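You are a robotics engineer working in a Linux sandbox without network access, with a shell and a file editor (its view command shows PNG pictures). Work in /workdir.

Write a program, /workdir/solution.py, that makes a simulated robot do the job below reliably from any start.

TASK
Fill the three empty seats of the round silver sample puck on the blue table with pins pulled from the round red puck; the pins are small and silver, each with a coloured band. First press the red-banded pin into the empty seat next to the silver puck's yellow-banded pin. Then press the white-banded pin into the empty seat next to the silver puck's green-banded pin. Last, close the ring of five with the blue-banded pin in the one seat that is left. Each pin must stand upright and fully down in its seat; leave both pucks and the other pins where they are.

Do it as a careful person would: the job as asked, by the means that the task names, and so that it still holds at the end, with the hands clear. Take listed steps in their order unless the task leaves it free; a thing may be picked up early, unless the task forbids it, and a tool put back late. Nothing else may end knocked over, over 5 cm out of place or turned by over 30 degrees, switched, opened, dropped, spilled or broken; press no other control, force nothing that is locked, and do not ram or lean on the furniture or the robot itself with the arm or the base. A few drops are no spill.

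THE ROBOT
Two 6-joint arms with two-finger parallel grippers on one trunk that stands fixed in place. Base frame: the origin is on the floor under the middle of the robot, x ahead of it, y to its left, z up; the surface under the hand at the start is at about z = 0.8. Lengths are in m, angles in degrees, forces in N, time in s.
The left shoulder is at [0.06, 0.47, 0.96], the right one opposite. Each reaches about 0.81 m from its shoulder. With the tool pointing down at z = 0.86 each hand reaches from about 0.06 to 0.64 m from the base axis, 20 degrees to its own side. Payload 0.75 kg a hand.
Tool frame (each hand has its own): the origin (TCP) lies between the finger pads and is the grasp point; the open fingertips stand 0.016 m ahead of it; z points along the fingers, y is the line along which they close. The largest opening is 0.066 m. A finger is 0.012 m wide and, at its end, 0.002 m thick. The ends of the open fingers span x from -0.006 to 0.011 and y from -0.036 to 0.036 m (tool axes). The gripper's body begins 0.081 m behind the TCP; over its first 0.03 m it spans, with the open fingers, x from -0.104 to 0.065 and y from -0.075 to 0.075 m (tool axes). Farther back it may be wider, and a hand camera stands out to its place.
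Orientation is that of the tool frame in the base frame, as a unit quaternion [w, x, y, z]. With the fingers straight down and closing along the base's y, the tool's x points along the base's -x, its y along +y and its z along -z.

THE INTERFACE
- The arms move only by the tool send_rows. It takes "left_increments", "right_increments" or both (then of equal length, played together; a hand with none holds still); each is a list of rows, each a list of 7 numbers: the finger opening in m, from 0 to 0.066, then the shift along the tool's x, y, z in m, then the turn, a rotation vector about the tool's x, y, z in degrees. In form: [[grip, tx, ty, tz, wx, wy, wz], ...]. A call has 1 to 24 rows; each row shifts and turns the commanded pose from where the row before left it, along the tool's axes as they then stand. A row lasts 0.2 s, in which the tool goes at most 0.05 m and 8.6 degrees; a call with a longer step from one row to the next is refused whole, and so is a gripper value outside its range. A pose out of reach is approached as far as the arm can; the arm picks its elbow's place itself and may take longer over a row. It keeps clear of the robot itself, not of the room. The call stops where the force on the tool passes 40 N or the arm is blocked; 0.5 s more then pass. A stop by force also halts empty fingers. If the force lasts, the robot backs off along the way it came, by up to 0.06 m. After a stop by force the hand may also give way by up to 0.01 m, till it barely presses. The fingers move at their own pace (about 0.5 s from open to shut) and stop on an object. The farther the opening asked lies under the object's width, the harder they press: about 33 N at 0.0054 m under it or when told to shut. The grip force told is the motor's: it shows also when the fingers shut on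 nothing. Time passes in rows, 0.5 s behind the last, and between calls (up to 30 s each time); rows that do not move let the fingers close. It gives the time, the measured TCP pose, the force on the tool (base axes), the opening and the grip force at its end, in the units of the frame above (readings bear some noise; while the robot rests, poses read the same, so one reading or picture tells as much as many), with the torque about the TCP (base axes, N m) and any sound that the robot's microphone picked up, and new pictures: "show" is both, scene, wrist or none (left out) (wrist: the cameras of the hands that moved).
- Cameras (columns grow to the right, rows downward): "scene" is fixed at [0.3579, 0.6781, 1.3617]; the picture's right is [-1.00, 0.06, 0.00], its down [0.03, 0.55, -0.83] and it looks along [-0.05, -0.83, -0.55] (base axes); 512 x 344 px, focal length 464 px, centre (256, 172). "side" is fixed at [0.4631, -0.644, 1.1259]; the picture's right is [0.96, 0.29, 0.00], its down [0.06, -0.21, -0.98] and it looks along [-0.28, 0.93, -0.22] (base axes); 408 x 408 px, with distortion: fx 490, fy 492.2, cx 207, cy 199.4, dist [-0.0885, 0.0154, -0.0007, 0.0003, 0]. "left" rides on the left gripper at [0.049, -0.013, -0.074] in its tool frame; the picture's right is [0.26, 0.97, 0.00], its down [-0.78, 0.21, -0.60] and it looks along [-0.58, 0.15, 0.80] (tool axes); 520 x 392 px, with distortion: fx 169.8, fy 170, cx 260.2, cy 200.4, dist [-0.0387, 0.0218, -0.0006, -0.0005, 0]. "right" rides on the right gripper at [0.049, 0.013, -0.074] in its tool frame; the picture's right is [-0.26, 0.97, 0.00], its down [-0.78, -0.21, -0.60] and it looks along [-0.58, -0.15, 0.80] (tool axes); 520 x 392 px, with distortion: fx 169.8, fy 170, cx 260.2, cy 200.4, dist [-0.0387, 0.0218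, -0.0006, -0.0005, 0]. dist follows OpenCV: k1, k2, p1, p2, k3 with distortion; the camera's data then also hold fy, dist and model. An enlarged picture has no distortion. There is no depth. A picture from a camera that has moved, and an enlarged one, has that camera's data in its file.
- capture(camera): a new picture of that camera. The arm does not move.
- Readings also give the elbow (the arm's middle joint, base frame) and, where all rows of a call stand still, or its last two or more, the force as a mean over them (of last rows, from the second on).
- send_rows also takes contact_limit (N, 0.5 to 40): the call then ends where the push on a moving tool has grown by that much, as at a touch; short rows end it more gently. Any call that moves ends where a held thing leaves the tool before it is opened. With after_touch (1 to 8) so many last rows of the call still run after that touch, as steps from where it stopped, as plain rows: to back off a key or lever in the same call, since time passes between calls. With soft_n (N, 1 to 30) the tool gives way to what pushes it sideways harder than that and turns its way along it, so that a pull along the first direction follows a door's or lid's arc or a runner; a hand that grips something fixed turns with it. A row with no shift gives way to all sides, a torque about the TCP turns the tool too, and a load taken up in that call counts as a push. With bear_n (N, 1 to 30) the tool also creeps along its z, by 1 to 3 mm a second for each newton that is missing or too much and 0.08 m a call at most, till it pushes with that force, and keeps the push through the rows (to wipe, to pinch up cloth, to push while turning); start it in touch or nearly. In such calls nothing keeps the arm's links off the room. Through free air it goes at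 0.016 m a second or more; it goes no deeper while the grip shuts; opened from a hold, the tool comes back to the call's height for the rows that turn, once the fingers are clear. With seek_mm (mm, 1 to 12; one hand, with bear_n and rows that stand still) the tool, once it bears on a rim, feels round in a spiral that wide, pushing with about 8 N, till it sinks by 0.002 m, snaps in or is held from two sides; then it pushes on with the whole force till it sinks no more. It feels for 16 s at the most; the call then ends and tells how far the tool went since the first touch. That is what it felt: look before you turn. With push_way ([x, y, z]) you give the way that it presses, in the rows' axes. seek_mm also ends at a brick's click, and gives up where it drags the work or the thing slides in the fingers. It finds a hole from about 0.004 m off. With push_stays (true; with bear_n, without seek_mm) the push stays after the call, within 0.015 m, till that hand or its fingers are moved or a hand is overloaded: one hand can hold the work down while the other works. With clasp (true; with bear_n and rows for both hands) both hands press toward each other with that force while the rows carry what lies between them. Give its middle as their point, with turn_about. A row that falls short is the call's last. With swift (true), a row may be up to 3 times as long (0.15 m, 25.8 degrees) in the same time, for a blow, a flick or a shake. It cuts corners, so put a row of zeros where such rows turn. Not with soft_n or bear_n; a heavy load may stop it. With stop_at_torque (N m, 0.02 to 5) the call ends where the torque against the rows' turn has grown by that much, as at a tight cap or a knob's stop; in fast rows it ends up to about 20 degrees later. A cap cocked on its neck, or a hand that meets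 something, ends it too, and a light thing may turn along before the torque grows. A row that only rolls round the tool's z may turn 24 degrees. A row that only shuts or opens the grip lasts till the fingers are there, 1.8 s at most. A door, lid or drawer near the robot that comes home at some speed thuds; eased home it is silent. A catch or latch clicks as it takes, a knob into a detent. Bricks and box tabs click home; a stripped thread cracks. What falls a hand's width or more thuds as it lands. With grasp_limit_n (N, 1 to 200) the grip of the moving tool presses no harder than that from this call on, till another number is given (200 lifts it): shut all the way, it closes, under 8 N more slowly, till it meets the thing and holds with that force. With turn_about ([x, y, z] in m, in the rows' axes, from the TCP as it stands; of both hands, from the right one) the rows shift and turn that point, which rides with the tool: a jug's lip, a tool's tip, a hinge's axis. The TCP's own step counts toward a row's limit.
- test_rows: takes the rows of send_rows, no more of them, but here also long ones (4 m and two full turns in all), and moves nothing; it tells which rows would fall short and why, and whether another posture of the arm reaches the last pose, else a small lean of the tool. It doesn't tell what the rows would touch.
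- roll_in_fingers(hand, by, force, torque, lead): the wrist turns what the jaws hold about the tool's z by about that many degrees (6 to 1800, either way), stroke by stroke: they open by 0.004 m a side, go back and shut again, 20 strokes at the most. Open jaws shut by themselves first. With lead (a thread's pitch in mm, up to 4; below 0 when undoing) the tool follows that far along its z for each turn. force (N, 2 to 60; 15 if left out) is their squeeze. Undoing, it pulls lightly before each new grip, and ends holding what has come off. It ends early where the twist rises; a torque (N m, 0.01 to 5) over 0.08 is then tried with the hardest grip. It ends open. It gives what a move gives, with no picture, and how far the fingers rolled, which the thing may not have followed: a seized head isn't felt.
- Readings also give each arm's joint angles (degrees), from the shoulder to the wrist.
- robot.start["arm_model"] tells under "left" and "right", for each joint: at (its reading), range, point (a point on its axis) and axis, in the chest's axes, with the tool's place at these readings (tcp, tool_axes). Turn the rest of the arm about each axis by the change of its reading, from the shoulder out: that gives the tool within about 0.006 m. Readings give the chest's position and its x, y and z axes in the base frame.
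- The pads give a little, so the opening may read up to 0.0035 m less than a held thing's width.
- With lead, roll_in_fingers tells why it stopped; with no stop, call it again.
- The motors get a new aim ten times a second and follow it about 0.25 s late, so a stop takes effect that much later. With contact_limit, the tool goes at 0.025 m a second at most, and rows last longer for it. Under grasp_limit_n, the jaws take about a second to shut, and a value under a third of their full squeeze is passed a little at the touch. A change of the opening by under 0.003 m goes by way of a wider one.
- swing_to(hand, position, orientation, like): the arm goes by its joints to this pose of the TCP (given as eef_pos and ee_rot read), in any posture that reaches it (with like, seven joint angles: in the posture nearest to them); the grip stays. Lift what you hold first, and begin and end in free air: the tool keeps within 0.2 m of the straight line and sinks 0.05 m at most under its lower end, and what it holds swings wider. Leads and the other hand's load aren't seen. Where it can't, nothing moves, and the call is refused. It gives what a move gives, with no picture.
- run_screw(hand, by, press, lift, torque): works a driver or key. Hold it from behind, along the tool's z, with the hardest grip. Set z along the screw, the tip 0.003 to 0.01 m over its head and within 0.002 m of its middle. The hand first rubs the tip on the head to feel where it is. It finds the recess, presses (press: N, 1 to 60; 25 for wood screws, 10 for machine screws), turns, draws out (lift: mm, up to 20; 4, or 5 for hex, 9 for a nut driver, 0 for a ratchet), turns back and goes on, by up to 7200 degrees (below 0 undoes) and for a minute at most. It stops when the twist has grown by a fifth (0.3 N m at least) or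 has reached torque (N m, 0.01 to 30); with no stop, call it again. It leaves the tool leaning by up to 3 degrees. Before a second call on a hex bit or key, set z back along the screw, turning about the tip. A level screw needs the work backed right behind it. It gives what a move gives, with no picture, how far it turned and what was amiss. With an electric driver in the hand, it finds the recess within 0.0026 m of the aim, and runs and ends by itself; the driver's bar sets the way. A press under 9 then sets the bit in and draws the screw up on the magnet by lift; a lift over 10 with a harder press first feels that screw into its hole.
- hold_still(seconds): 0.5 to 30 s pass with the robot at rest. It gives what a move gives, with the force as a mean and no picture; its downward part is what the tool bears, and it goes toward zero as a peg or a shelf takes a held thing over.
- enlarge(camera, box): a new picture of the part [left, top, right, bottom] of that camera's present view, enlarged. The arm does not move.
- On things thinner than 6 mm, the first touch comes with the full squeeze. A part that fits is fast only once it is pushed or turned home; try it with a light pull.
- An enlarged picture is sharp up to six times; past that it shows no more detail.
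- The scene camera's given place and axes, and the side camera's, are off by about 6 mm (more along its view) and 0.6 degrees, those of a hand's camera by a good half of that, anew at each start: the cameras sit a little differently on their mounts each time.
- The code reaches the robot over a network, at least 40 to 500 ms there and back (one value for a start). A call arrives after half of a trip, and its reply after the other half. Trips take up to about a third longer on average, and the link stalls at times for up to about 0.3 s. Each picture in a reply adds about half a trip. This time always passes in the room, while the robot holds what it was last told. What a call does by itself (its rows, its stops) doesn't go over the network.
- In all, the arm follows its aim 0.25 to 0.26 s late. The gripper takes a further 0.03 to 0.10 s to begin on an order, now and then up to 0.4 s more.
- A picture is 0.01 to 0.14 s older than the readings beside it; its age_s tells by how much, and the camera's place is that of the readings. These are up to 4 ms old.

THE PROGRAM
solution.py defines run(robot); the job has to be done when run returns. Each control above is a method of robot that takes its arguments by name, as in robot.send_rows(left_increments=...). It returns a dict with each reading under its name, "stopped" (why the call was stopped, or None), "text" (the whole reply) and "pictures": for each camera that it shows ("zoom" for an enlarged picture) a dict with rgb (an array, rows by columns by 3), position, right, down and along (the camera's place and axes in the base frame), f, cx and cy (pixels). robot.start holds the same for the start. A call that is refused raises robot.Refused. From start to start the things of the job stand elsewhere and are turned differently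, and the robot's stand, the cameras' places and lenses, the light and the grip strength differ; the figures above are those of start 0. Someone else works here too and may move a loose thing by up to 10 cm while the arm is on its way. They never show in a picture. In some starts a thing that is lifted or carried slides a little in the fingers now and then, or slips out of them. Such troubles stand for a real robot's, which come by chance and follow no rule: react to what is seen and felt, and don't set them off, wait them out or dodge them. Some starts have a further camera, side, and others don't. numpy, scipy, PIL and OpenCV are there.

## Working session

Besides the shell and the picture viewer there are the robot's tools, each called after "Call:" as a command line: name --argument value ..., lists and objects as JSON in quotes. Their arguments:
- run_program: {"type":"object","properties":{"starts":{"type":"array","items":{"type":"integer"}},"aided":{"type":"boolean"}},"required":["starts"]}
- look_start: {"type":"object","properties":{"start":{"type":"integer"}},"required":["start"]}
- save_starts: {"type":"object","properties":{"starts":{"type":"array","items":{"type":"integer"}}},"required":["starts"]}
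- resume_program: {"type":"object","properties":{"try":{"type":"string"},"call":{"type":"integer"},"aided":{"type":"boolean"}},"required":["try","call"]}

Start 0 reads:
time: 0.0
left_eef_pos: [0.3035, 0.1827, 1.1283]
left_ee_rot: [-0.004, 0.001, 1.0, 0.003]
left_force: [0.4, -0.6, 0.7]
left_torque: [-0.03, -0.06, -0.02]
left_finger_gap: 0.0661
left_grasp_force: 0.1
left_joint angles: [49.7, 5.6, 0.0, 69.9, 0.1, 105.2, 49.6]
left_elbow: [0.1177, 0.4021, 1.2509]
right_eef_pos: [0.3411, -0.0945, 1.0076]
right_ee_rot: [-0.004, -0.002, 1.0, -0.004]
right_force: [-0.2, 0.2, 0.2]
right_torque: [0.02, 0.02, 0.02]
right_finger_gap: 0.0658
right_grasp_force: 0.1
right_joint angles: [53.2, 22.9, 0.0, 68.3, 0.0, 89.5, 53.0]
right_elbow: [0.1652, -0.3314, 1.2124]
chest position: [0.0, 0.0001, 0.9601]
chest axes: [[1.0, 0.0, 0.0], [0.0, 1.0, 0.0], [0.0, 0.0, 1.0]]
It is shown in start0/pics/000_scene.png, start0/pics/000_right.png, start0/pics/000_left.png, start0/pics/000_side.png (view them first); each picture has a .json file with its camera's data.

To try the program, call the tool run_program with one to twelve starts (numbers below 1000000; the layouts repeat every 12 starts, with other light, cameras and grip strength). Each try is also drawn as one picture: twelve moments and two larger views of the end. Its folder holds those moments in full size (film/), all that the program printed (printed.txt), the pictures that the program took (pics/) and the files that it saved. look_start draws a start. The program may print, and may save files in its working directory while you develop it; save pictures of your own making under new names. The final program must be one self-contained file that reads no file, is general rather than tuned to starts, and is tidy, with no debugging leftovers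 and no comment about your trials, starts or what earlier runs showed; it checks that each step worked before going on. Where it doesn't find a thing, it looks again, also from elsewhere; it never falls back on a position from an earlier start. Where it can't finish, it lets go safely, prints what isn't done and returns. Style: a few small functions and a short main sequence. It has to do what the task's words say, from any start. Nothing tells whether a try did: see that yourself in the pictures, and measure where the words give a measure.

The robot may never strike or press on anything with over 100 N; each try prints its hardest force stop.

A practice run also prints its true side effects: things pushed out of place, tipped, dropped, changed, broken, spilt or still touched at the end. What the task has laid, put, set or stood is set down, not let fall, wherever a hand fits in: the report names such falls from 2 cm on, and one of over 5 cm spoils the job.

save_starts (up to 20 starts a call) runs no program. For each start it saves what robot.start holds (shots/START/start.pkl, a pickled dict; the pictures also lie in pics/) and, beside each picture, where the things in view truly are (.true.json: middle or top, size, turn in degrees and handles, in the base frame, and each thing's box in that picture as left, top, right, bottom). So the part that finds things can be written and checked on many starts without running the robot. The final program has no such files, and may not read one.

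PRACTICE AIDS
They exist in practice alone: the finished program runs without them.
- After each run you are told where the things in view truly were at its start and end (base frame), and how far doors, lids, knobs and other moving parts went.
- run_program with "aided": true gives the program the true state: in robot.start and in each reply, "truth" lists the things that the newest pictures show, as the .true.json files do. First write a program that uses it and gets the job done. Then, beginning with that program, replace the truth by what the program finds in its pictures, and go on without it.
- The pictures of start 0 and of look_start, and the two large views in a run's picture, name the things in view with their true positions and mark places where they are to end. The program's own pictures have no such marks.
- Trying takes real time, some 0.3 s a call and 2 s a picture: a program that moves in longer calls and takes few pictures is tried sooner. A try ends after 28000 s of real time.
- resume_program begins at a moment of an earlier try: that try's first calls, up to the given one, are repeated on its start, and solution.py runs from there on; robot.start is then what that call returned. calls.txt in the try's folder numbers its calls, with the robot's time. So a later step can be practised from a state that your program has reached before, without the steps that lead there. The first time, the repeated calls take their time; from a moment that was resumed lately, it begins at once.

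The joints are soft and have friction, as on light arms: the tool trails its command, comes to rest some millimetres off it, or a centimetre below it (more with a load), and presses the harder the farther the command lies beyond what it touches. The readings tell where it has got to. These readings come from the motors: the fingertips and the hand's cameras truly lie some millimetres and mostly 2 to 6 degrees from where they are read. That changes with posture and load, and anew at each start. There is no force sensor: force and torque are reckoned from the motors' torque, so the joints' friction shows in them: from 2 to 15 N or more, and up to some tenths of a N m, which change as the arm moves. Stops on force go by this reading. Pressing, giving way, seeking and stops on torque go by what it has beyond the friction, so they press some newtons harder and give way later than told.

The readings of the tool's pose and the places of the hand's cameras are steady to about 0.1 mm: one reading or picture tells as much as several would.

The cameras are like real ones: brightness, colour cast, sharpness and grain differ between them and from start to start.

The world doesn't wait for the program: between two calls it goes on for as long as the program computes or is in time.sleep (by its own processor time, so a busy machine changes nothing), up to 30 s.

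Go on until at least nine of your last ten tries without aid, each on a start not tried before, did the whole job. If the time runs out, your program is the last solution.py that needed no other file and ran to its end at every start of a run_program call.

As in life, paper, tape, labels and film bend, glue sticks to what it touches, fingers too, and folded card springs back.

```bash
cd /workdir; ls -laR . | head -60; cat start0/pics/*.json; nproc; python3 -c "import cv2, numpy, scipy; print(cv2.__version__, numpy.__version__, scipy.__version__)"
```

```text
.:
total 16
drwxr-xr-x  4 agent agent 4096 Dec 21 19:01 .
drwxr-xr-x 22 root  root  4096 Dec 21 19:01 ..
drwxr-xr-x  2 agent agent 4096 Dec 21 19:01 pics
drwxr-xr-x  3 agent agent 4096 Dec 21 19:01 start0

./pics:
total 8
drwxr-xr-x 2 agent agent 4096 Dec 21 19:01 .
drwxr-xr-x 4 agent agent 4096 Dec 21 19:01 ..

./start0:
total 12
drwxr-xr-x 3 agent agent 4096 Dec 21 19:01 .
drwxr-xr-x 4 agent agent 4096 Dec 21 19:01 ..
drwxr-xr-x 2 agent agent 4096 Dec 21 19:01 pics

./start0/pics:
total 1004
drwxr-xr-x 2 agent agent   4096 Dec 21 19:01 .
drwxr-xr-x 3 agent agent   4096 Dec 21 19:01 ..
-rw-r--r-- 1 agent agent    275 Jan  1  1970 000_left.json
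-rw-r--r-- 1 agent agent 261289 Jan  1  1970 000_left.png
-rw-r--r-- 1 agent agent    278 Jan  1  1970 000_right.json
-rw-r--r-- 1 agent agent 263853 Jan  1  1970 000_right.png
-rw-r--r-- 1 agent agent    198 Jan  1  1970 000_scene.json
-rw-r--r-- 1 agent agent 265266 Jan  1  1970 000_scene.png
-rw-r--r-- 1 agent agent    275 Jan  1  1970 000_side.json
-rw-r--r-- 1 agent agent 207017 Jan  1  1970 000_side.png
{"position": [0.2562, 0.1685, 1.2022], "right": [-0.2549, 0.9669, 0.0095], "down": [0.7806, 0.2, 0.5922], "along": [0.5708, 0.1583, -0.8057], "f": 169.8, "cx": 260.2, "cy": 200.4, "fy": 170.0, "dist": [-0.0387, 0.0218, -0.0006, -0.0005, 0], "model": "radial", "age_s": 0.043}{"position": [0.2935, -0.081, 1.0812], "right": [0.2523, 0.9676, -0.0097], "down": [0.78, -0.1973, 0.5938], "along": [0.5728, -0.1574, -0.8045], "f": 169.8, "cx": 260.2, "cy": 200.4, "fy": 170.0, "dist": [-0.0387, 0.0218, -0.0006, -0.0005, 0], "model": "radial", "age_s": 0.045}{"position": [0.3579, 0.6781, 1.3617], "right": [-0.9982, 0.0604, 0.0], "down": [0.0333, 0.5503, -0.8343], "along": [-0.0504, -0.8328, -0.5513], "f": 463.7, "cx": 256.0, "cy": 172.0, "age_s": 0.104}{"position": [0.4631, -0.644, 1.1259], "right": [0.9575, 0.2885, 0.0], "down": [0.0628, -0.2084, -0.976], "along": [-0.2816, 0.9345, -0.2176], "f": 490.0, "cx": 207.0, "cy": 199.4, "fy": 492.2, "dist": [-0.0885, 0.0154, -0.0007, 0.0003, 0], "model": "radial", "age_s": 0.092}2
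4.12.0 2.3.5 1.16.1
```

View /workdir/start0/pics/000_scene.png

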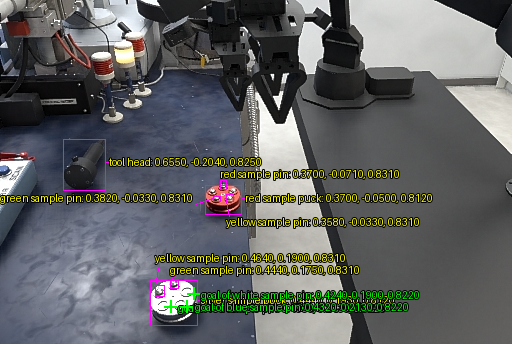

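View /workdir/start0/pics/000_right.png

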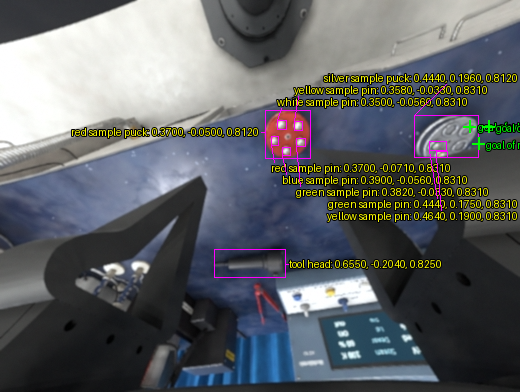

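View /workdir/start0/pics/000_left.png

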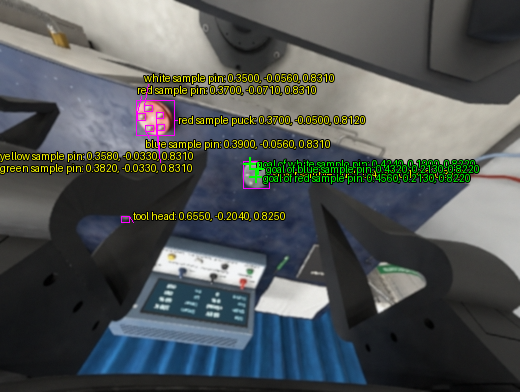

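View /workdir/start0/pics/000_side.png

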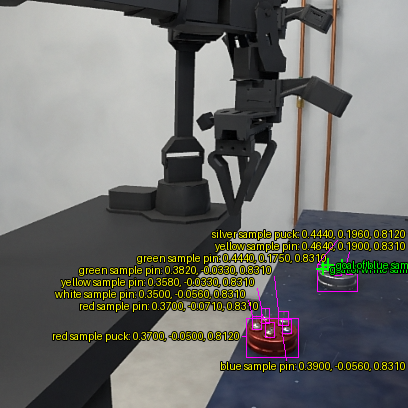

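Call:
save_starts --starts '[0,1,2,3,4,5,6,7,8,9,10,11,12,13,14,15,16,17,18,19]'

```text
shots/0: start.pkl, pics/000_scene.true.json, pics/000_right.true.json, pics/000_left.true.json, pics/000_side.true.json
shots/1: start.pkl, pics/000_scene.true.json, pics/000_right.true.json, pics/000_left.true.json, pics/000_side.true.json
shots/2: start.pkl, pics/000_scene.true.json, pics/000_right.true.json, pics/000_left.true.json, pics/000_side.true.json
shots/3: start.pkl, pics/000_scene.true.json, pics/000_right.true.json, pics/000_left.true.json, pics/000_side.true.json
shots/4: start.pkl, pics/000_scene.true.json, pics/000_right.true.json, pics/000_left.true.json, pics/000_side.true.json
shots/5: start.pkl, pics/000_scene.true.json, pics/000_right.true.json, pics/000_left.true.json, pics/000_side.true.json
shots/6: start.pkl, pics/000_scene.true.json, pics/000_right.true.json, pics/000_left.true.json, pics/000_side.true.json
shots/7: start.pkl, pics/000_scene.true.json, pics/000_right.true.json, pics/000_left.true.json, pics/000_side.true.json
shots/8: start.pkl, pics/000_scene.true.json, pics/000_right.true.json, pics/000_left.true.json, pics/000_side.true.json
shots/9: start.pkl, pics/000_scene.true.json, pics/000_right.true.json, pics/000_left.true.json, pics/000_side.true.json
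shots/10: start.pkl, pics/000_scene.true.json, pics/000_right.true.json, pics/000_left.true.json, pics/000_side.true.json
shots/11: start.pkl, pics/000_scene.true.json, pics/000_right.true.json, pics/000_left.true.json, pics/000_side.true.json
shots/12: start.pkl, pics/000_scene.true.json, pics/000_right.true.json, pics/000_left.true.json, pics/000_side.true.json
shots/13: start.pkl, pics/000_scene.true.json, pics/000_right.true.json, pics/000_left.true.json, pics/000_side.true.json
shots/14: start.pkl, pics/000_scene.true.json, pics/000_right.true.json, pics/000_left.true.json, pics/000_side.true.json
shots/15: start.pkl, pics/000_scene.true.json, pics/000_right.true.json, pics/000_left.true.json, pics/000_side.true.json
shots/16: start.pkl, pics/000_scene.true.json, pics/000_right.true.json, pics/000_left.true.json, pics/000_side.true.json
shots/17: start.pkl, pics/000_scene.true.json, pics/000_right.true.json, pics/000_left.true.json, pics/000_side.true.json
shots/18: start.pkl, pics/000_scene.true.json, pics/000_right.true.json, pics/000_left.true.json, pics/000_side.true.json
shots/19: start.pkl, pics/000_scene.true.json, pics/000_right.true.json, pics/000_left.true.json, pics/000_side.true.json
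```

```bash
cd /workdir; ls shots/0 shots/0/pics; cat shots/0/pics/000_scene.true.json; echo; python3 -c "
import pickle, numpy as np
s=pickle.load(open('shots/0/start.pkl','rb'))
for k,v in s.items():
    if k=='pictures':
        for c,p in v.items(): print(c,{a:(b.shape if a=='rgb' else b) for a,b in p.items()})
    else: print(k,repr(v))
"
```

```text
shots/0:
pics
start.pkl

shots/0/pics:
000_left.json
000_left.png
000_left.true.json
000_right.json
000_right.png
000_right.true.json
000_scene.json
000_scene.png
000_scene.true.json
000_side.json
000_side.png
000_side.true.json
{"time_s": 0.0, "things": [{"name": "red sample pin", "centre": [0.37, -0.071, 0.831], "size": [0.012, 0.012, 0.018], "yaw": -90.0, "tilt": 0, "foot_top_z": [0.822, 0.84], "box": [220, 180, 226, 189]}, {"name": "seat of the silver sample puck", "top": [0.456, 0.213, 0.822], "size": [0.014, 0.014], "yaw": -90.0}, {"name": "white sample pin", "centre": [0.35, -0.056, 0.831], "size": [0.012, 0.012, 0.018], "yaw": -90.0, "tilt": 0, "foot_top_z": [0.822, 0.84]}, {"name": "seat of the silver sample puck", "top": [0.424, 0.19, 0.822], "size": [0.014, 0.014], "yaw": -90.0}, {"name": "blue sample pin", "centre": [0.39, -0.056, 0.831], "size": [0.012, 0.012, 0.018], "yaw": -90.0, "tilt": 0, "foot_top_z": [0.822, 0.84]}, {"name": "seat of the silver sample puck", "top": [0.432, 0.213, 0.822], "size": [0.014, 0.014], "yaw": -90.0}, {"name": "yellow sample pin", "centre": [0.358, -0.033, 0.831], "size": [0.012, 0.012, 0.018], "yaw": -90.0, "tilt": 0, "foot_top_z": [0.822, 0.84], "box": [226, 194, 233, 201]}, {"name": "green sample pin", "centre": [0.382, -0.033, 0.831], "size": [0.012, 0.012, 0.018], "yaw": -90.0, "tilt": 0, "foot_top_z": [0.822, 0.84], "box": [213, 196, 220, 201]}, {"name": "red sample puck",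 "centre": [0.37, -0.05, 0.812], "size": [0.067, 0.067, 0.025], "yaw": -90.0, "tilt": 0, "foot_top_z": [0.8, 0.825], "box": [205, 185, 241, 214]}, {"name": "green sample pin", "centre": [0.444, 0.175, 0.831], "size": [0.012, 0.012, 0.018], "yaw": -90.0, "tilt": 0, "foot_top_z": [0.822, 0.84], "box": [170, 279, 178, 288]}, {"name": "yellow sample pin", "centre": [0.464, 0.19, 0.831], "size": [0.012, 0.012, 0.018], "yaw": -90.0, "tilt": 0, "foot_top_z": [0.822, 0.84], "box": [155, 285, 164, 296]}, {"name": "silver sample puck", "centre": [0.444, 0.196, 0.812], "size": [0.067, 0.067, 0.025], "yaw": -90.0, "tilt": 0, "foot_top_z": [0.8, 0.825], "box": [150, 280, 197, 325]}, {"name": "tool head", "centre": [0.655, -0.204, 0.825], "size": [0.066, 0.057, 0.185], "yaw": 147.0, "tilt": 83, "foot_top_z": [0.776, 0.873], "box": [63, 139, 105, 190]}]}
stopped None
text 'time: 0.0\nleft_eef_pos: [0.3035, 0.1827, 1.1283]\nleft_ee_rot: [-0.004, 0.001, 1.0, 0.003]\nleft_force: [0.4, -0.6, 0.7]\nleft_torque: [-0.03, -0.06, -0.02]\nleft_finger_gap: 0.0661\nleft_grasp_force: 0.1\nleft_joint angles: [49.7, 5.6, 0.0, 69.9, 0.1, 105.2, 49.6]\nleft_elbow: [0.1177, 0.4021, 1.2509]\nright_eef_pos: [0.3411, -0.0945, 1.0076]\nright_ee_rot: [-0.004, -0.002, 1.0, -0.004]\nright_force: [-0.2, 0.2, 0.2]\nright_torque: [0.02, 0.02, 0.02]\nright_finger_gap: 0.0658\nright_grasp_force: 0.1\nright_joint angles: [53.2, 22.9, 0.0, 68.3, 0.0, 89.5, 53.0]\nright_elbow: [0.1652, -0.3314, 1.2124]\nchest position: [0.0, 0.0001, 0.9601]\nchest axes: [[1.0, 0.0, 0.0], [0.0, 1.0, 0.0], [0.0, 0.0, 1.0]]'
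time 0.0
left_eef_pos [0.3035, 0.1827, 1.1283]
left_ee_rot [-0.004, 0.001, 1.0, 0.003]
left_force [0.4, -0.6, 0.7]
left_torque [-0.03, -0.06, -0.02]
left_finger_gap 0.0661
left_grasp_force 0.1
left_joint angles [49.7, 5.6, 0.0, 69.9, 0.1, 105.2, 49.6]
left_elbow [0.1177, 0.4021, 1.2509]
right_eef_pos [0.3411, -0.0945, 1.0076]
right_ee_rot [-0.004, -0.002, 1.0, -0.004]
right_force [-0.2, 0.2, 0.2]
right_torque [0.02, 0.02, 0.02]
right_finger_gap 0.0658
right_grasp_force 0.1
right_joint angles [53.2, 22.9, 0.0, 68.3, 0.0, 89.5, 53.0]
right_elbow [0.1652, -0.3314, 1.2124]
chest position [0.0, 0.0001, 0.9601]
chest axes [[1.0, 0.0, 0.0], [0.0, 1.0, 0.0], [0.0, 0.0, 1.0]]
scene {'position': array([0.3579, 0.6781, 1.3617]), 'right': array([-0.9982,  0.0604,  0.    ]), 'down': array([ 0.0333,  0.5503, -0.8343]), 'along': array([-0.0504, -0.8328, -0.5513]), 'f': 463.7, 'cx': 256.0, 'cy': 172.0, 'age_s': 0.104, 'rgb': (344, 512, 3)}
right {'position': array([ 0.2935, -0.081 ,  1.0812]), 'right': array([ 0.2523,  0.9676, -0.0097]), 'down': array([ 0.78  , -0.1973,  0.5938]), 'along': array([ 0.5728, -0.1574, -0.8045]), 'f': 169.8, 'cx': 260.2, 'cy': 200.4, 'fy': 170.0, 'dist': array([-0.0387,  0.0218, -0.0006, -0.0005,  0.    ]), 'model': 'radial', 'age_s': 0.045, 'rgb': (392, 520, 3)}
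left {'position': array([0.2562, 0.1685, 1.2022]), 'right': array([-0.2549,  0.9669,  0.0095]), 'down': array([0.7806, 0.2   , 0.5922]), 'along': array([ 0.5708,  0.1583, -0.8057]), 'f': 169.8, 'cx': 260.2, 'cy': 200.4, 'fy': 170.0, 'dist': array([-0.0387,  0.0218, -0.0006, -0.0005,  0.    ]), 'model': 'radial', 'age_s': 0.043, 'rgb': (392, 520, 3)}
side {'position': array([ 0.4631, -0.644 ,  1.1259]), 'right': array([0.9575, 0.2885, 0.    ]), 'down': array([ 0.0628, -0.2084, -0.976 ]), 'along': array([-0.2816,  0.9345, -0.2176]), 'f': 490.0, 'cx': 207.0, 'cy': 199.4, 'fy': 492.2, 'dist': array([-0.0885,  0.0154, -0.0007,  0.0003,  0.    ]), 'model': 'radial', 'age_s': 0.092, 'rgb': (408, 408, 3)}
arm_model {'left': {'at': [49.7, 5.56, 0.0, 69.93, 0.13, 105.15, 49.58], 'range': [[-175.0, 175.0], [-104.0, 70.0], [0.0, 0.0], [2.0, 178.0], [-175.0, 175.0], [-105.0, 126.0], [-175.0, 175.0]], 'point': [[0.06, 0.47, -0.048], [0.06, 0.47, 0.0], [0.06, 0.47, 0.0], [0.1171, 0.4026, 0.2928], [0.2424, 0.255, 0.3429], [0.305, 0.1812, 0.368], [0.3041, 0.1819, 0.2633]], 'axis': [[0.0, 0.0, -1.0], [0.7626, 0.6468, 0.0], [0.0, 0.0, 0.0], [0.7626, 0.6468, 0.0], [-0.6262, 0.7383, -0.2505], [0.763, 0.6464, -0.0022], [0.0089, -0.0071, 0.9999]], 'slides': [False, False, False, False, False, False, False], 'tcp': [0.3033, 0.1826, 0.1683], 'tool_axes': [[-1.0, 0.0018, 0.0081], [0.0019, 1.0, 0.0071], [-0.0081, 0.0071, -0.9999]]}, 'right': {'at': [53.19, 22.87, 0.0, 68.29, -0.01, 89.52, 52.97], 'range': [[-175.0, 175.0], [-104.0, 70.0], [0.0, 0.0], [2.0, 178.0], [-175.0, 175.0], [-105.0, 126.0], [-175.0, 175.0]], 'point': [[0.06, -0.47, -0.0481], [0.06, -0.47, 0.0], [0.06, -0.47, 0.0], [0.1627, -0.3327, 0.2533], [0.2825, -0.1726, 0.2492], [0.3424, -0.0926, 0.2472], [0.3417, -0.0936, 0.1425]], 'axis':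 [[0.0, 0.0, 1.0], [-0.8007, 0.5991, 0.0], [0.0, 0.0, 0.0], [-0.8007, 0.5991, 0.0], [0.599, 0.8005, -0.0202], [-0.8007, 0.5991, -0.0002], [-0.0069, -0.0095, -0.9999]], 'slides': [False, False, False, False, False, False, False], 'tcp': [0.3411, -0.0945, 0.0475], 'tool_axes': [[-1.0, -0.0031, 0.0062], [-0.0031, 1.0, -0.0095], [-0.0061, -0.0095, -0.9999]]}}
```

```bash
cd /workdir; python3 -c "
import pickle, json, numpy as np
for i in range(20):
    s=pickle.load(open(f'shots/{i}/start.pkl','rb'))
    print(i, list(s['pictures']), s['left_eef_pos'], s['right_eef_pos'], s['pictures']['scene']['position'], s['pictures']['scene']['f'], s['pictures']['scene']['rgb'].shape,s['pictures']['left']['f'], s['pictures']['left']['rgb'].shape, s['pictures']['side']['position'], s['chest position'] if 'chest position' in s else '')
"

```

```text
0 ['scene', 'right', 'left', 'side'] [0.3035, 0.1827, 1.1283] [0.3411, -0.0945, 1.0076] [0.3579 0.6781 1.3617] 463.7 (344, 512, 3) 169.8 (392, 520, 3) [ 0.4631 -0.644   1.1259] [0.0, 0.0001, 0.9601]
1 ['scene', 'right', 'left', 'side'] [0.2756, 0.091, 1.0764] [0.3134, -0.166, 1.0606] [0.7071 0.47   1.3503] 472.6 (344, 512, 3) 169.8 (392, 520, 3) [ 0.6812 -0.6632  1.1047] [-0.0001, 0.0, 0.96]
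2 ['scene', 'right', 'left', 'side'] [0.3166, 0.1598, 1.0962] [0.3306, -0.1266, 1.008] [ 0.7475 -0.2238  1.4468] 424.0 (344, 512, 3) 169.8 (392, 520, 3) [0.409  0.6365 1.2565] [0.0001, -0.0, 0.9599]
3 ['scene', 'right', 'left', 'side'] [0.2903, 0.0028, 1.0064] [0.3641, -0.3147, 1.1002] [0.6467 0.3427 1.4133] 447.4 (344, 512, 3) 169.8 (392, 520, 3) [-0.2796 -0.3783  1.2674] [0.0, -0.0001, 0.96]
4 ['scene', 'right', 'left', 'side'] [0.3327, 0.2535, 1.1025] [0.2856, -0.0508, 1.0619] [ 0.8631 -0.0741  1.3059] 472.6 (344, 512, 3) 169.8 (392, 520, 3) [0.3466 0.7355 1.1753] [0.0001, 0.0002, 0.9598]
5 ['scene', 'right', 'left', 'side'] [0.3904, 0.3544, 1.0819] [0.3862, -0.6293, 1.0284] [0.5385 0.174  1.8638] 472.6 (344, 512, 3) 169.8 (392, 520, 3) [ 1.1953 -0.5189  1.2599] [-0.0, -0.0, 0.96]
6 ['scene', 'right', 'left', 'side'] [0.352, 0.0388, 1.0064] [0.3491, -0.2305, 1.0338] [ 0.8785 -0.0347  1.346 ] 472.1 (344, 512, 3) 169.8 (392, 520, 3) [ 1.1262 -0.6378  1.2761] [0.0001, 0.0001, 0.9601]
7 ['scene', 'right', 'left', 'side'] [0.3433, 0.0873, 1.0071] [0.3085, -0.1752, 1.1162] [ 0.6501 -0.454   1.5305] 403.5 (344, 512, 3) 169.8 (392, 520, 3) [1.0759 0.1696 1.2727] [0.0001, 0.0, 0.96]
8 ['scene', 'right', 'left', 'side'] [0.2821, 0.0677, 1.0513] [0.3018, -0.1862, 1.1263] [ 0.9068 -0.2706  1.3919] 472.6 (344, 512, 3) 169.8 (392, 520, 3) [0.8351 0.4376 1.1929] [0.0, -0.0, 0.96]
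9 ['scene', 'right', 'left', 'side'] [0.29, -0.0043, 1.0062] [0.2601, -0.3662, 1.0911] [-0.0618 -0.3394  1.5307] 472.6 (344, 512, 3) 169.8 (392, 520, 3) [ 1.2559 -0.3807  1.3025] [-0.0001, 0.0001, 0.9599]
10 ['scene', 'right', 'left', 'side'] [0.3325, 0.1234, 1.0366] [0.2678, -0.1112, 1.0636] [ 0.7499 -0.2822  1.4496] 421.4 (344, 512, 3) 169.8 (392, 520, 3) [0.7122 0.5264 1.2077] [0.0, -0.0001, 0.96]
11 ['scene', 'right', 'left', 'side'] [0.3489, 0.2302, 1.0575] [0.3419, -0.0891, 1.0073] [0.8296 0.2509 1.4467] 446.4 (344, 512, 3) 169.8 (392, 520, 3) [ 0.9163 -0.282   1.1385] [-0.0, -0.0, 0.96]
12 ['scene', 'right', 'left', 'side'] [0.3402, 0.2429, 1.0659] [0.286, -0.0469, 1.0505] [ 0.7446 -0.0902  1.5293] 472.6 (344, 512, 3) 169.8 (392, 520, 3) [0.881  0.4591 1.1106] [-0.0, -0.0001, 0.9598]
13 ['scene', 'right', 'left', 'side'] [0.3406, 0.0969, 1.0076] [0.3181, -0.7268, 1.0531] [ 0.419  -0.1148  1.85  ] 472.6 (344, 512, 3) 169.8 (392, 520, 3) [1.4585 0.2532 1.2623] [-0.0001, 0.0001, 0.9599]
14 ['scene', 'right', 'left', 'side'] [0.2761, 0.0912, 1.0653] [0.3328, -0.1213, 1.0075] [0.5583 0.2796 1.5638] 418.1 (344, 512, 3) 169.8 (392, 520, 3) [ 0.8925 -0.2987  1.0857] [0.0001, -0.0001, 0.9599]
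15 ['scene', 'right', 'left', 'side'] [0.2901, -0.0041, 1.0064] [0.4114, -0.3955, 1.0565] [-0.2026 -0.4176  1.4137] 472.6 (344, 512, 3) 169.8 (392, 520, 3) [ 1.023  -0.0693  1.206 ] [0.0001, -0.0001, 0.9601]
16 ['scene', 'right', 'left', 'side'] [0.3918, 0.3455, 1.0468] [0.3497, -0.0513, 1.0062] [0.679  0.5528 1.38  ] 472.6 (344, 512, 3) 169.8 (392, 520, 3) [ 1.1004 -0.406   1.3327] [0.0001, -0.0001, 0.96]
17 ['scene', 'right', 'left', 'side'] [0.3452, 0.2368, 1.0962] [0.2903, -0.006, 1.0687] [ 0.6554 -0.3435  1.442 ] 472.6 (344, 512, 3) 169.8 (392, 520, 3) [1.0487 0.1147 1.1999] [0.0001, 0.0, 0.9601]
18 ['scene', 'right', 'left', 'side'] [0.3534, 0.0229, 1.0063] [0.2807, -0.2162, 1.1258] [ 0.7476 -0.4277  1.3692] 472.6 (344, 512, 3) 169.8 (392, 520, 3) [0.8762 0.1952 1.2214] [-0.0001, -0.0, 0.9601]
19 ['scene', 'right', 'left', 'side'] [0.2795, 0.0782, 1.06] [0.3783, -0.1785, 1.0077] [ 0.6116 -0.517   1.4893] 441.7 (344, 512, 3) 169.8 (392, 520, 3) [ 1.1099 -0.2554  1.1587] [0.0, 0.0001, 0.96]
```

```bash
cd /workdir; cat > tr.py <<'E'
import json,glob,numpy as np
def truth(i):
    out={}
    for f in sorted(glob.glob(f'shots/{i}/pics/*.true.json')):
        for t in json.load(open(f))['things']:
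            out[(t['name'],tuple(t.get('centre',t.get('top'))))]=t
    return list(out.values())
if __name__=='__main__':
  for i in range(20):
    T=truth(i)
    print('--',i)
    for pk in ('red sample puck','silver sample puck'):
        P=[t for t in T if t['name']==pk]
        if not P: print(pk,'none'); continue
        P=P[0]; c=np.array(P['centre'])
        s=''
        L=[]
        for t in T:
            p=np.array(t.get('centre',t.get('top')))
            if t is not P and np.linalg.norm(p[:2]-c[:2])<0.035:
                L.append((np.degrees(np.arctan2(p[1]-c[1],p[0]-c[0])),t['name'].split()[0],np.linalg.norm(p[:2]-c[:2]),p[2]))
        print(pk,c,P['yaw'],' '.join(f'{n}@{a:.0f}' for a,n,r,z in sorted(L)))
    print([ (t['name'],t['centre']) for t in T if 'sample' not in t['name']])
E
python3 tr.py
python3 -c "
from PIL import Image
for cam in ['scene','side','left','right']:
    ims=[Image.open(f'shots/{i}/pics/000_{cam}.png') for i in range(12)]
    W=Image.new('RGB',(520*4,400*3))
    for k,im in enumerate(ims): W.paste(im,(520*(k%4),400*(k//4)))
    W.save(f'pics/m_{cam}.png')
"
```

```text
-- 0
red sample puck [ 0.37  -0.05   0.812] -90.0 white@-163 red@-90 blue@-17 green@55 yellow@125
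silver sample puck [0.444 0.196 0.812] -90.0 seat@-163 green@-90 yellow@-17 seat@55 seat@125
[('tool head', [0.655, -0.204, 0.825])]
-- 1
red sample puck [ 0.485 -0.061  0.812] -90.0 white@-163 red@-90 blue@-17 green@55 yellow@125
silver sample puck [0.57  0.037 0.812] -23.0 seat@-166 seat@-95 green@-23 yellow@49 seat@121
[]
-- 2
red sample puck [ 0.385 -0.142  0.812] -90.0 white@-161 red@-90 blue@-19 green@55 yellow@125
silver sample puck [0.381 0.14  0.812] -127.0 green@-127 yellow@-55 seat@17 seat@90 seat@161
[('tool head', [0.605, -0.254, 0.825]), ('scan button', [0.738, -0.15, 0.863]), ('right shutter button', [0.738, -0.06, 0.863])]
-- 3
red sample puck [ 0.385 -0.299  0.812] -90.0 white@-161 red@-90 blue@-19 green@55 yellow@125
silver sample puck [ 0.518 -0.075  0.812] -94.0 seat@-166 green@-95 yellow@-23 seat@49 seat@121
[('spray bottle trigger', [0.397, 0.054, 0.661]), ('tool head', [0.605, -0.304, 0.825]), ('left shutter lamp', [0.602, -0.523, 0.885]), ('x-ray lamp', [0.563, -0.6, 0.885])]
-- 4
red sample puck [0.435 0.067 0.812] -90.0 white@-163 red@-90 blue@-17 green@55 yellow@125
silver sample puck [0.421 0.169 0.812] 26.0 seat@-119 seat@-47 green@25 yellow@98 seat@169
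[]
-- 5
red sample puck none
silver sample puck [0.492 0.264 0.812] 100.0 seat@-115 seat@-45 seat@28 green@98 yellow@172
[('right shutter lamp', [0.649, -0.626, 0.885]), ('x-ray lamp', [0.663, -0.55, 0.885]), ('spot lamp lead', [0.649, -0.741, 0.883]), ('round disc', [0.479, -0.968, 1.023]), ('ring lid', [0.479, -0.968, 1.005]), ('small spot lamp', [0.698, -0.766, 0.943])]
-- 6
red sample puck [ 0.385 -0.186  0.812] -90.0 white@-161 red@-90 blue@-19 green@55 yellow@125
silver sample puck [ 0.43  -0.013  0.812] 81.0 seat@-135 seat@-62 seat@8 green@82 yellow@155
[('tool head', [0.605, -0.304, 0.825]), ('left shutter lamp', [0.602, -0.523, 0.885]), ('x-ray off button', [0.738, 0.07, 0.863]), ('left shutter button', [0.738, -0.02, 0.863])]
-- 7
red sample puck [ 0.613 -0.15   0.812] -90.0 white@-161 red@-90 blue@-19 green@55 yellow@125
silver sample puck [0.534 0.083 0.812] -10.0 seat@-155 seat@-82 green@-11 yellow@61 seat@133
[]
-- 8
red sample puck [ 0.485 -0.144  0.812] -90.0 white@-161 red@-90 blue@-19 green@55 yellow@125
silver sample puck [0.518 0.056 0.812] 66.0 seat@-149 seat@-77 seat@-5 green@67 yellow@139
[]
-- 9
red sample puck [ 0.385 -0.28   0.812] -90.0 white@-163 red@-90 blue@-17 green@55 yellow@125
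silver sample puck [ 0.433 -0.183  0.812] -174.0 green@-175 yellow@-101 seat@-31 seat@41 seat@115
[('x-ray lamp', [0.564, -0.55, 0.885]), ('left shutter lamp', [0.602, -0.473, 0.885]), ('tool head', [0.605, -0.254, 0.825]), ('right shutter lamp', [0.549, -0.626, 0.885])]
-- 10
red sample puck [ 0.457 -0.1    0.812] -90.0 white@-161 red@-90 blue@-19 green@55 yellow@125
silver sample puck [0.397 0.078 0.812] 126.0 yellow@-161 seat@-90 seat@-19 seat@55 green@125
[('tool head', [0.605, -0.254, 0.825]), ('x-ray off button', [0.738, 0.12, 0.863]), ('x-ray start button', [0.738, 0.21, 0.863]), ('left shutter button', [0.738, 0.03, 0.863])]
-- 11
red sample puck [0.435 0.02  0.812] -90.0 white@-163 red@-90 blue@-17 green@55 yellow@125
silver sample puck [0.463 0.219 0.812] 22.0 seat@-121 seat@-49 green@23 yellow@95 seat@166
[('tool head', [0.655, -0.204, 0.825])]
-- 12
red sample puck [ 0.37  -0.05   0.812] -90.0 white@-163 red@-90 blue@-17 green@55 yellow@125
silver sample puck [0.444 0.196 0.812] -90.0 seat@-163 green@-90 yellow@-17 seat@55 seat@125
[]
-- 13
red sample puck [ 0.485 -0.061  0.812] -90.0 blue@-17
silver sample puck [0.57  0.037 0.812] -23.0 seat@-166 seat@-95 green@-23 yellow@49 seat@121
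[('cream cable tag', [0.468, -0.804, 0.834]), ('yellow cable tag', [0.481, -0.798, 0.825]), ('round disc', [0.479, -0.968, 1.023]), ('ring lid', [0.479, -0.968, 1.005]), ('spot lamp lead', [0.649, -0.741, 0.883]), ('right shutter lamp', [0.649, -0.626, 0.885]), ('small spot lamp', [0.698, -0.765, 0.943]), ('x-ray lamp', [0.664, -0.55, 0.885])]
-- 14
red sample puck [ 0.385 -0.142  0.812] -90.0 white@-163 red@-90 blue@-17 green@55 yellow@125
silver sample puck [0.381 0.14  0.812] -127.0 green@-127 yellow@-55 seat@17 seat@90 seat@161
[('tool head', [0.605, -0.254, 0.825]), ('scan button', [0.738, -0.15, 0.863]), ('right shutter button', [0.738, -0.06, 0.863])]
-- 15
red sample puck [ 0.385 -0.299  0.812] -90.0 white@-161 red@-90 blue@-19 green@55 yellow@125
silver sample puck [ 0.518 -0.075  0.812] -94.0 seat@-166 green@-95 yellow@-23 seat@49 seat@121
[('left shutter lamp', [0.602, -0.523, 0.885]), ('x-ray lamp', [0.563, -0.6, 0.885]), ('left mirror knob', [0.69, -0.538, 1.039]), ('tool head', [0.605, -0.304, 0.825])]
-- 16
red sample puck [0.435 0.067 0.812] -90.0 white@-161 red@-90 blue@-19 green@55 yellow@125
silver sample puck [0.421 0.169 0.812] 26.0 seat@-118 seat@-45 green@25 yellow@98 seat@169
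[('tool head', [0.655, -0.254, 0.825]), ('table top drawer', [0.486, 0.425, 0.646])]
-- 17
red sample puck [0.485 0.054 0.812] -90.0 white@-161 red@-90 blue@-19 green@55 yellow@125
silver sample puck [0.492 0.264 0.812] 100.0 seat@-115 seat@-45 seat@28 green@98 yellow@172
[]
-- 18
red sample puck [ 0.385 -0.186  0.812] -90.0 white@-161 red@-90 blue@-19 green@55 yellow@125
silver sample puck [ 0.43  -0.013  0.812] 81.0 seat@-135 seat@-62 seat@8 green@82 yellow@155
[('left shutter button', [0.738, -0.02, 0.863]), ('x-ray off button', [0.738, 0.07, 0.863]), ('tool head', [0.605, -0.304, 0.825]), ('right shutter button', [0.738, -0.11, 0.863])]
-- 19
red sample puck [ 0.613 -0.15   0.812] -90.0 white@-161 red@-90 blue@-19 green@55 yellow@125
silver sample puck [0.534 0.083 0.812] -10.0 seat@-155 seat@-82 green@-11 yellow@61 seat@133
[('tool head', [0.705, -0.304, 0.825])]
```

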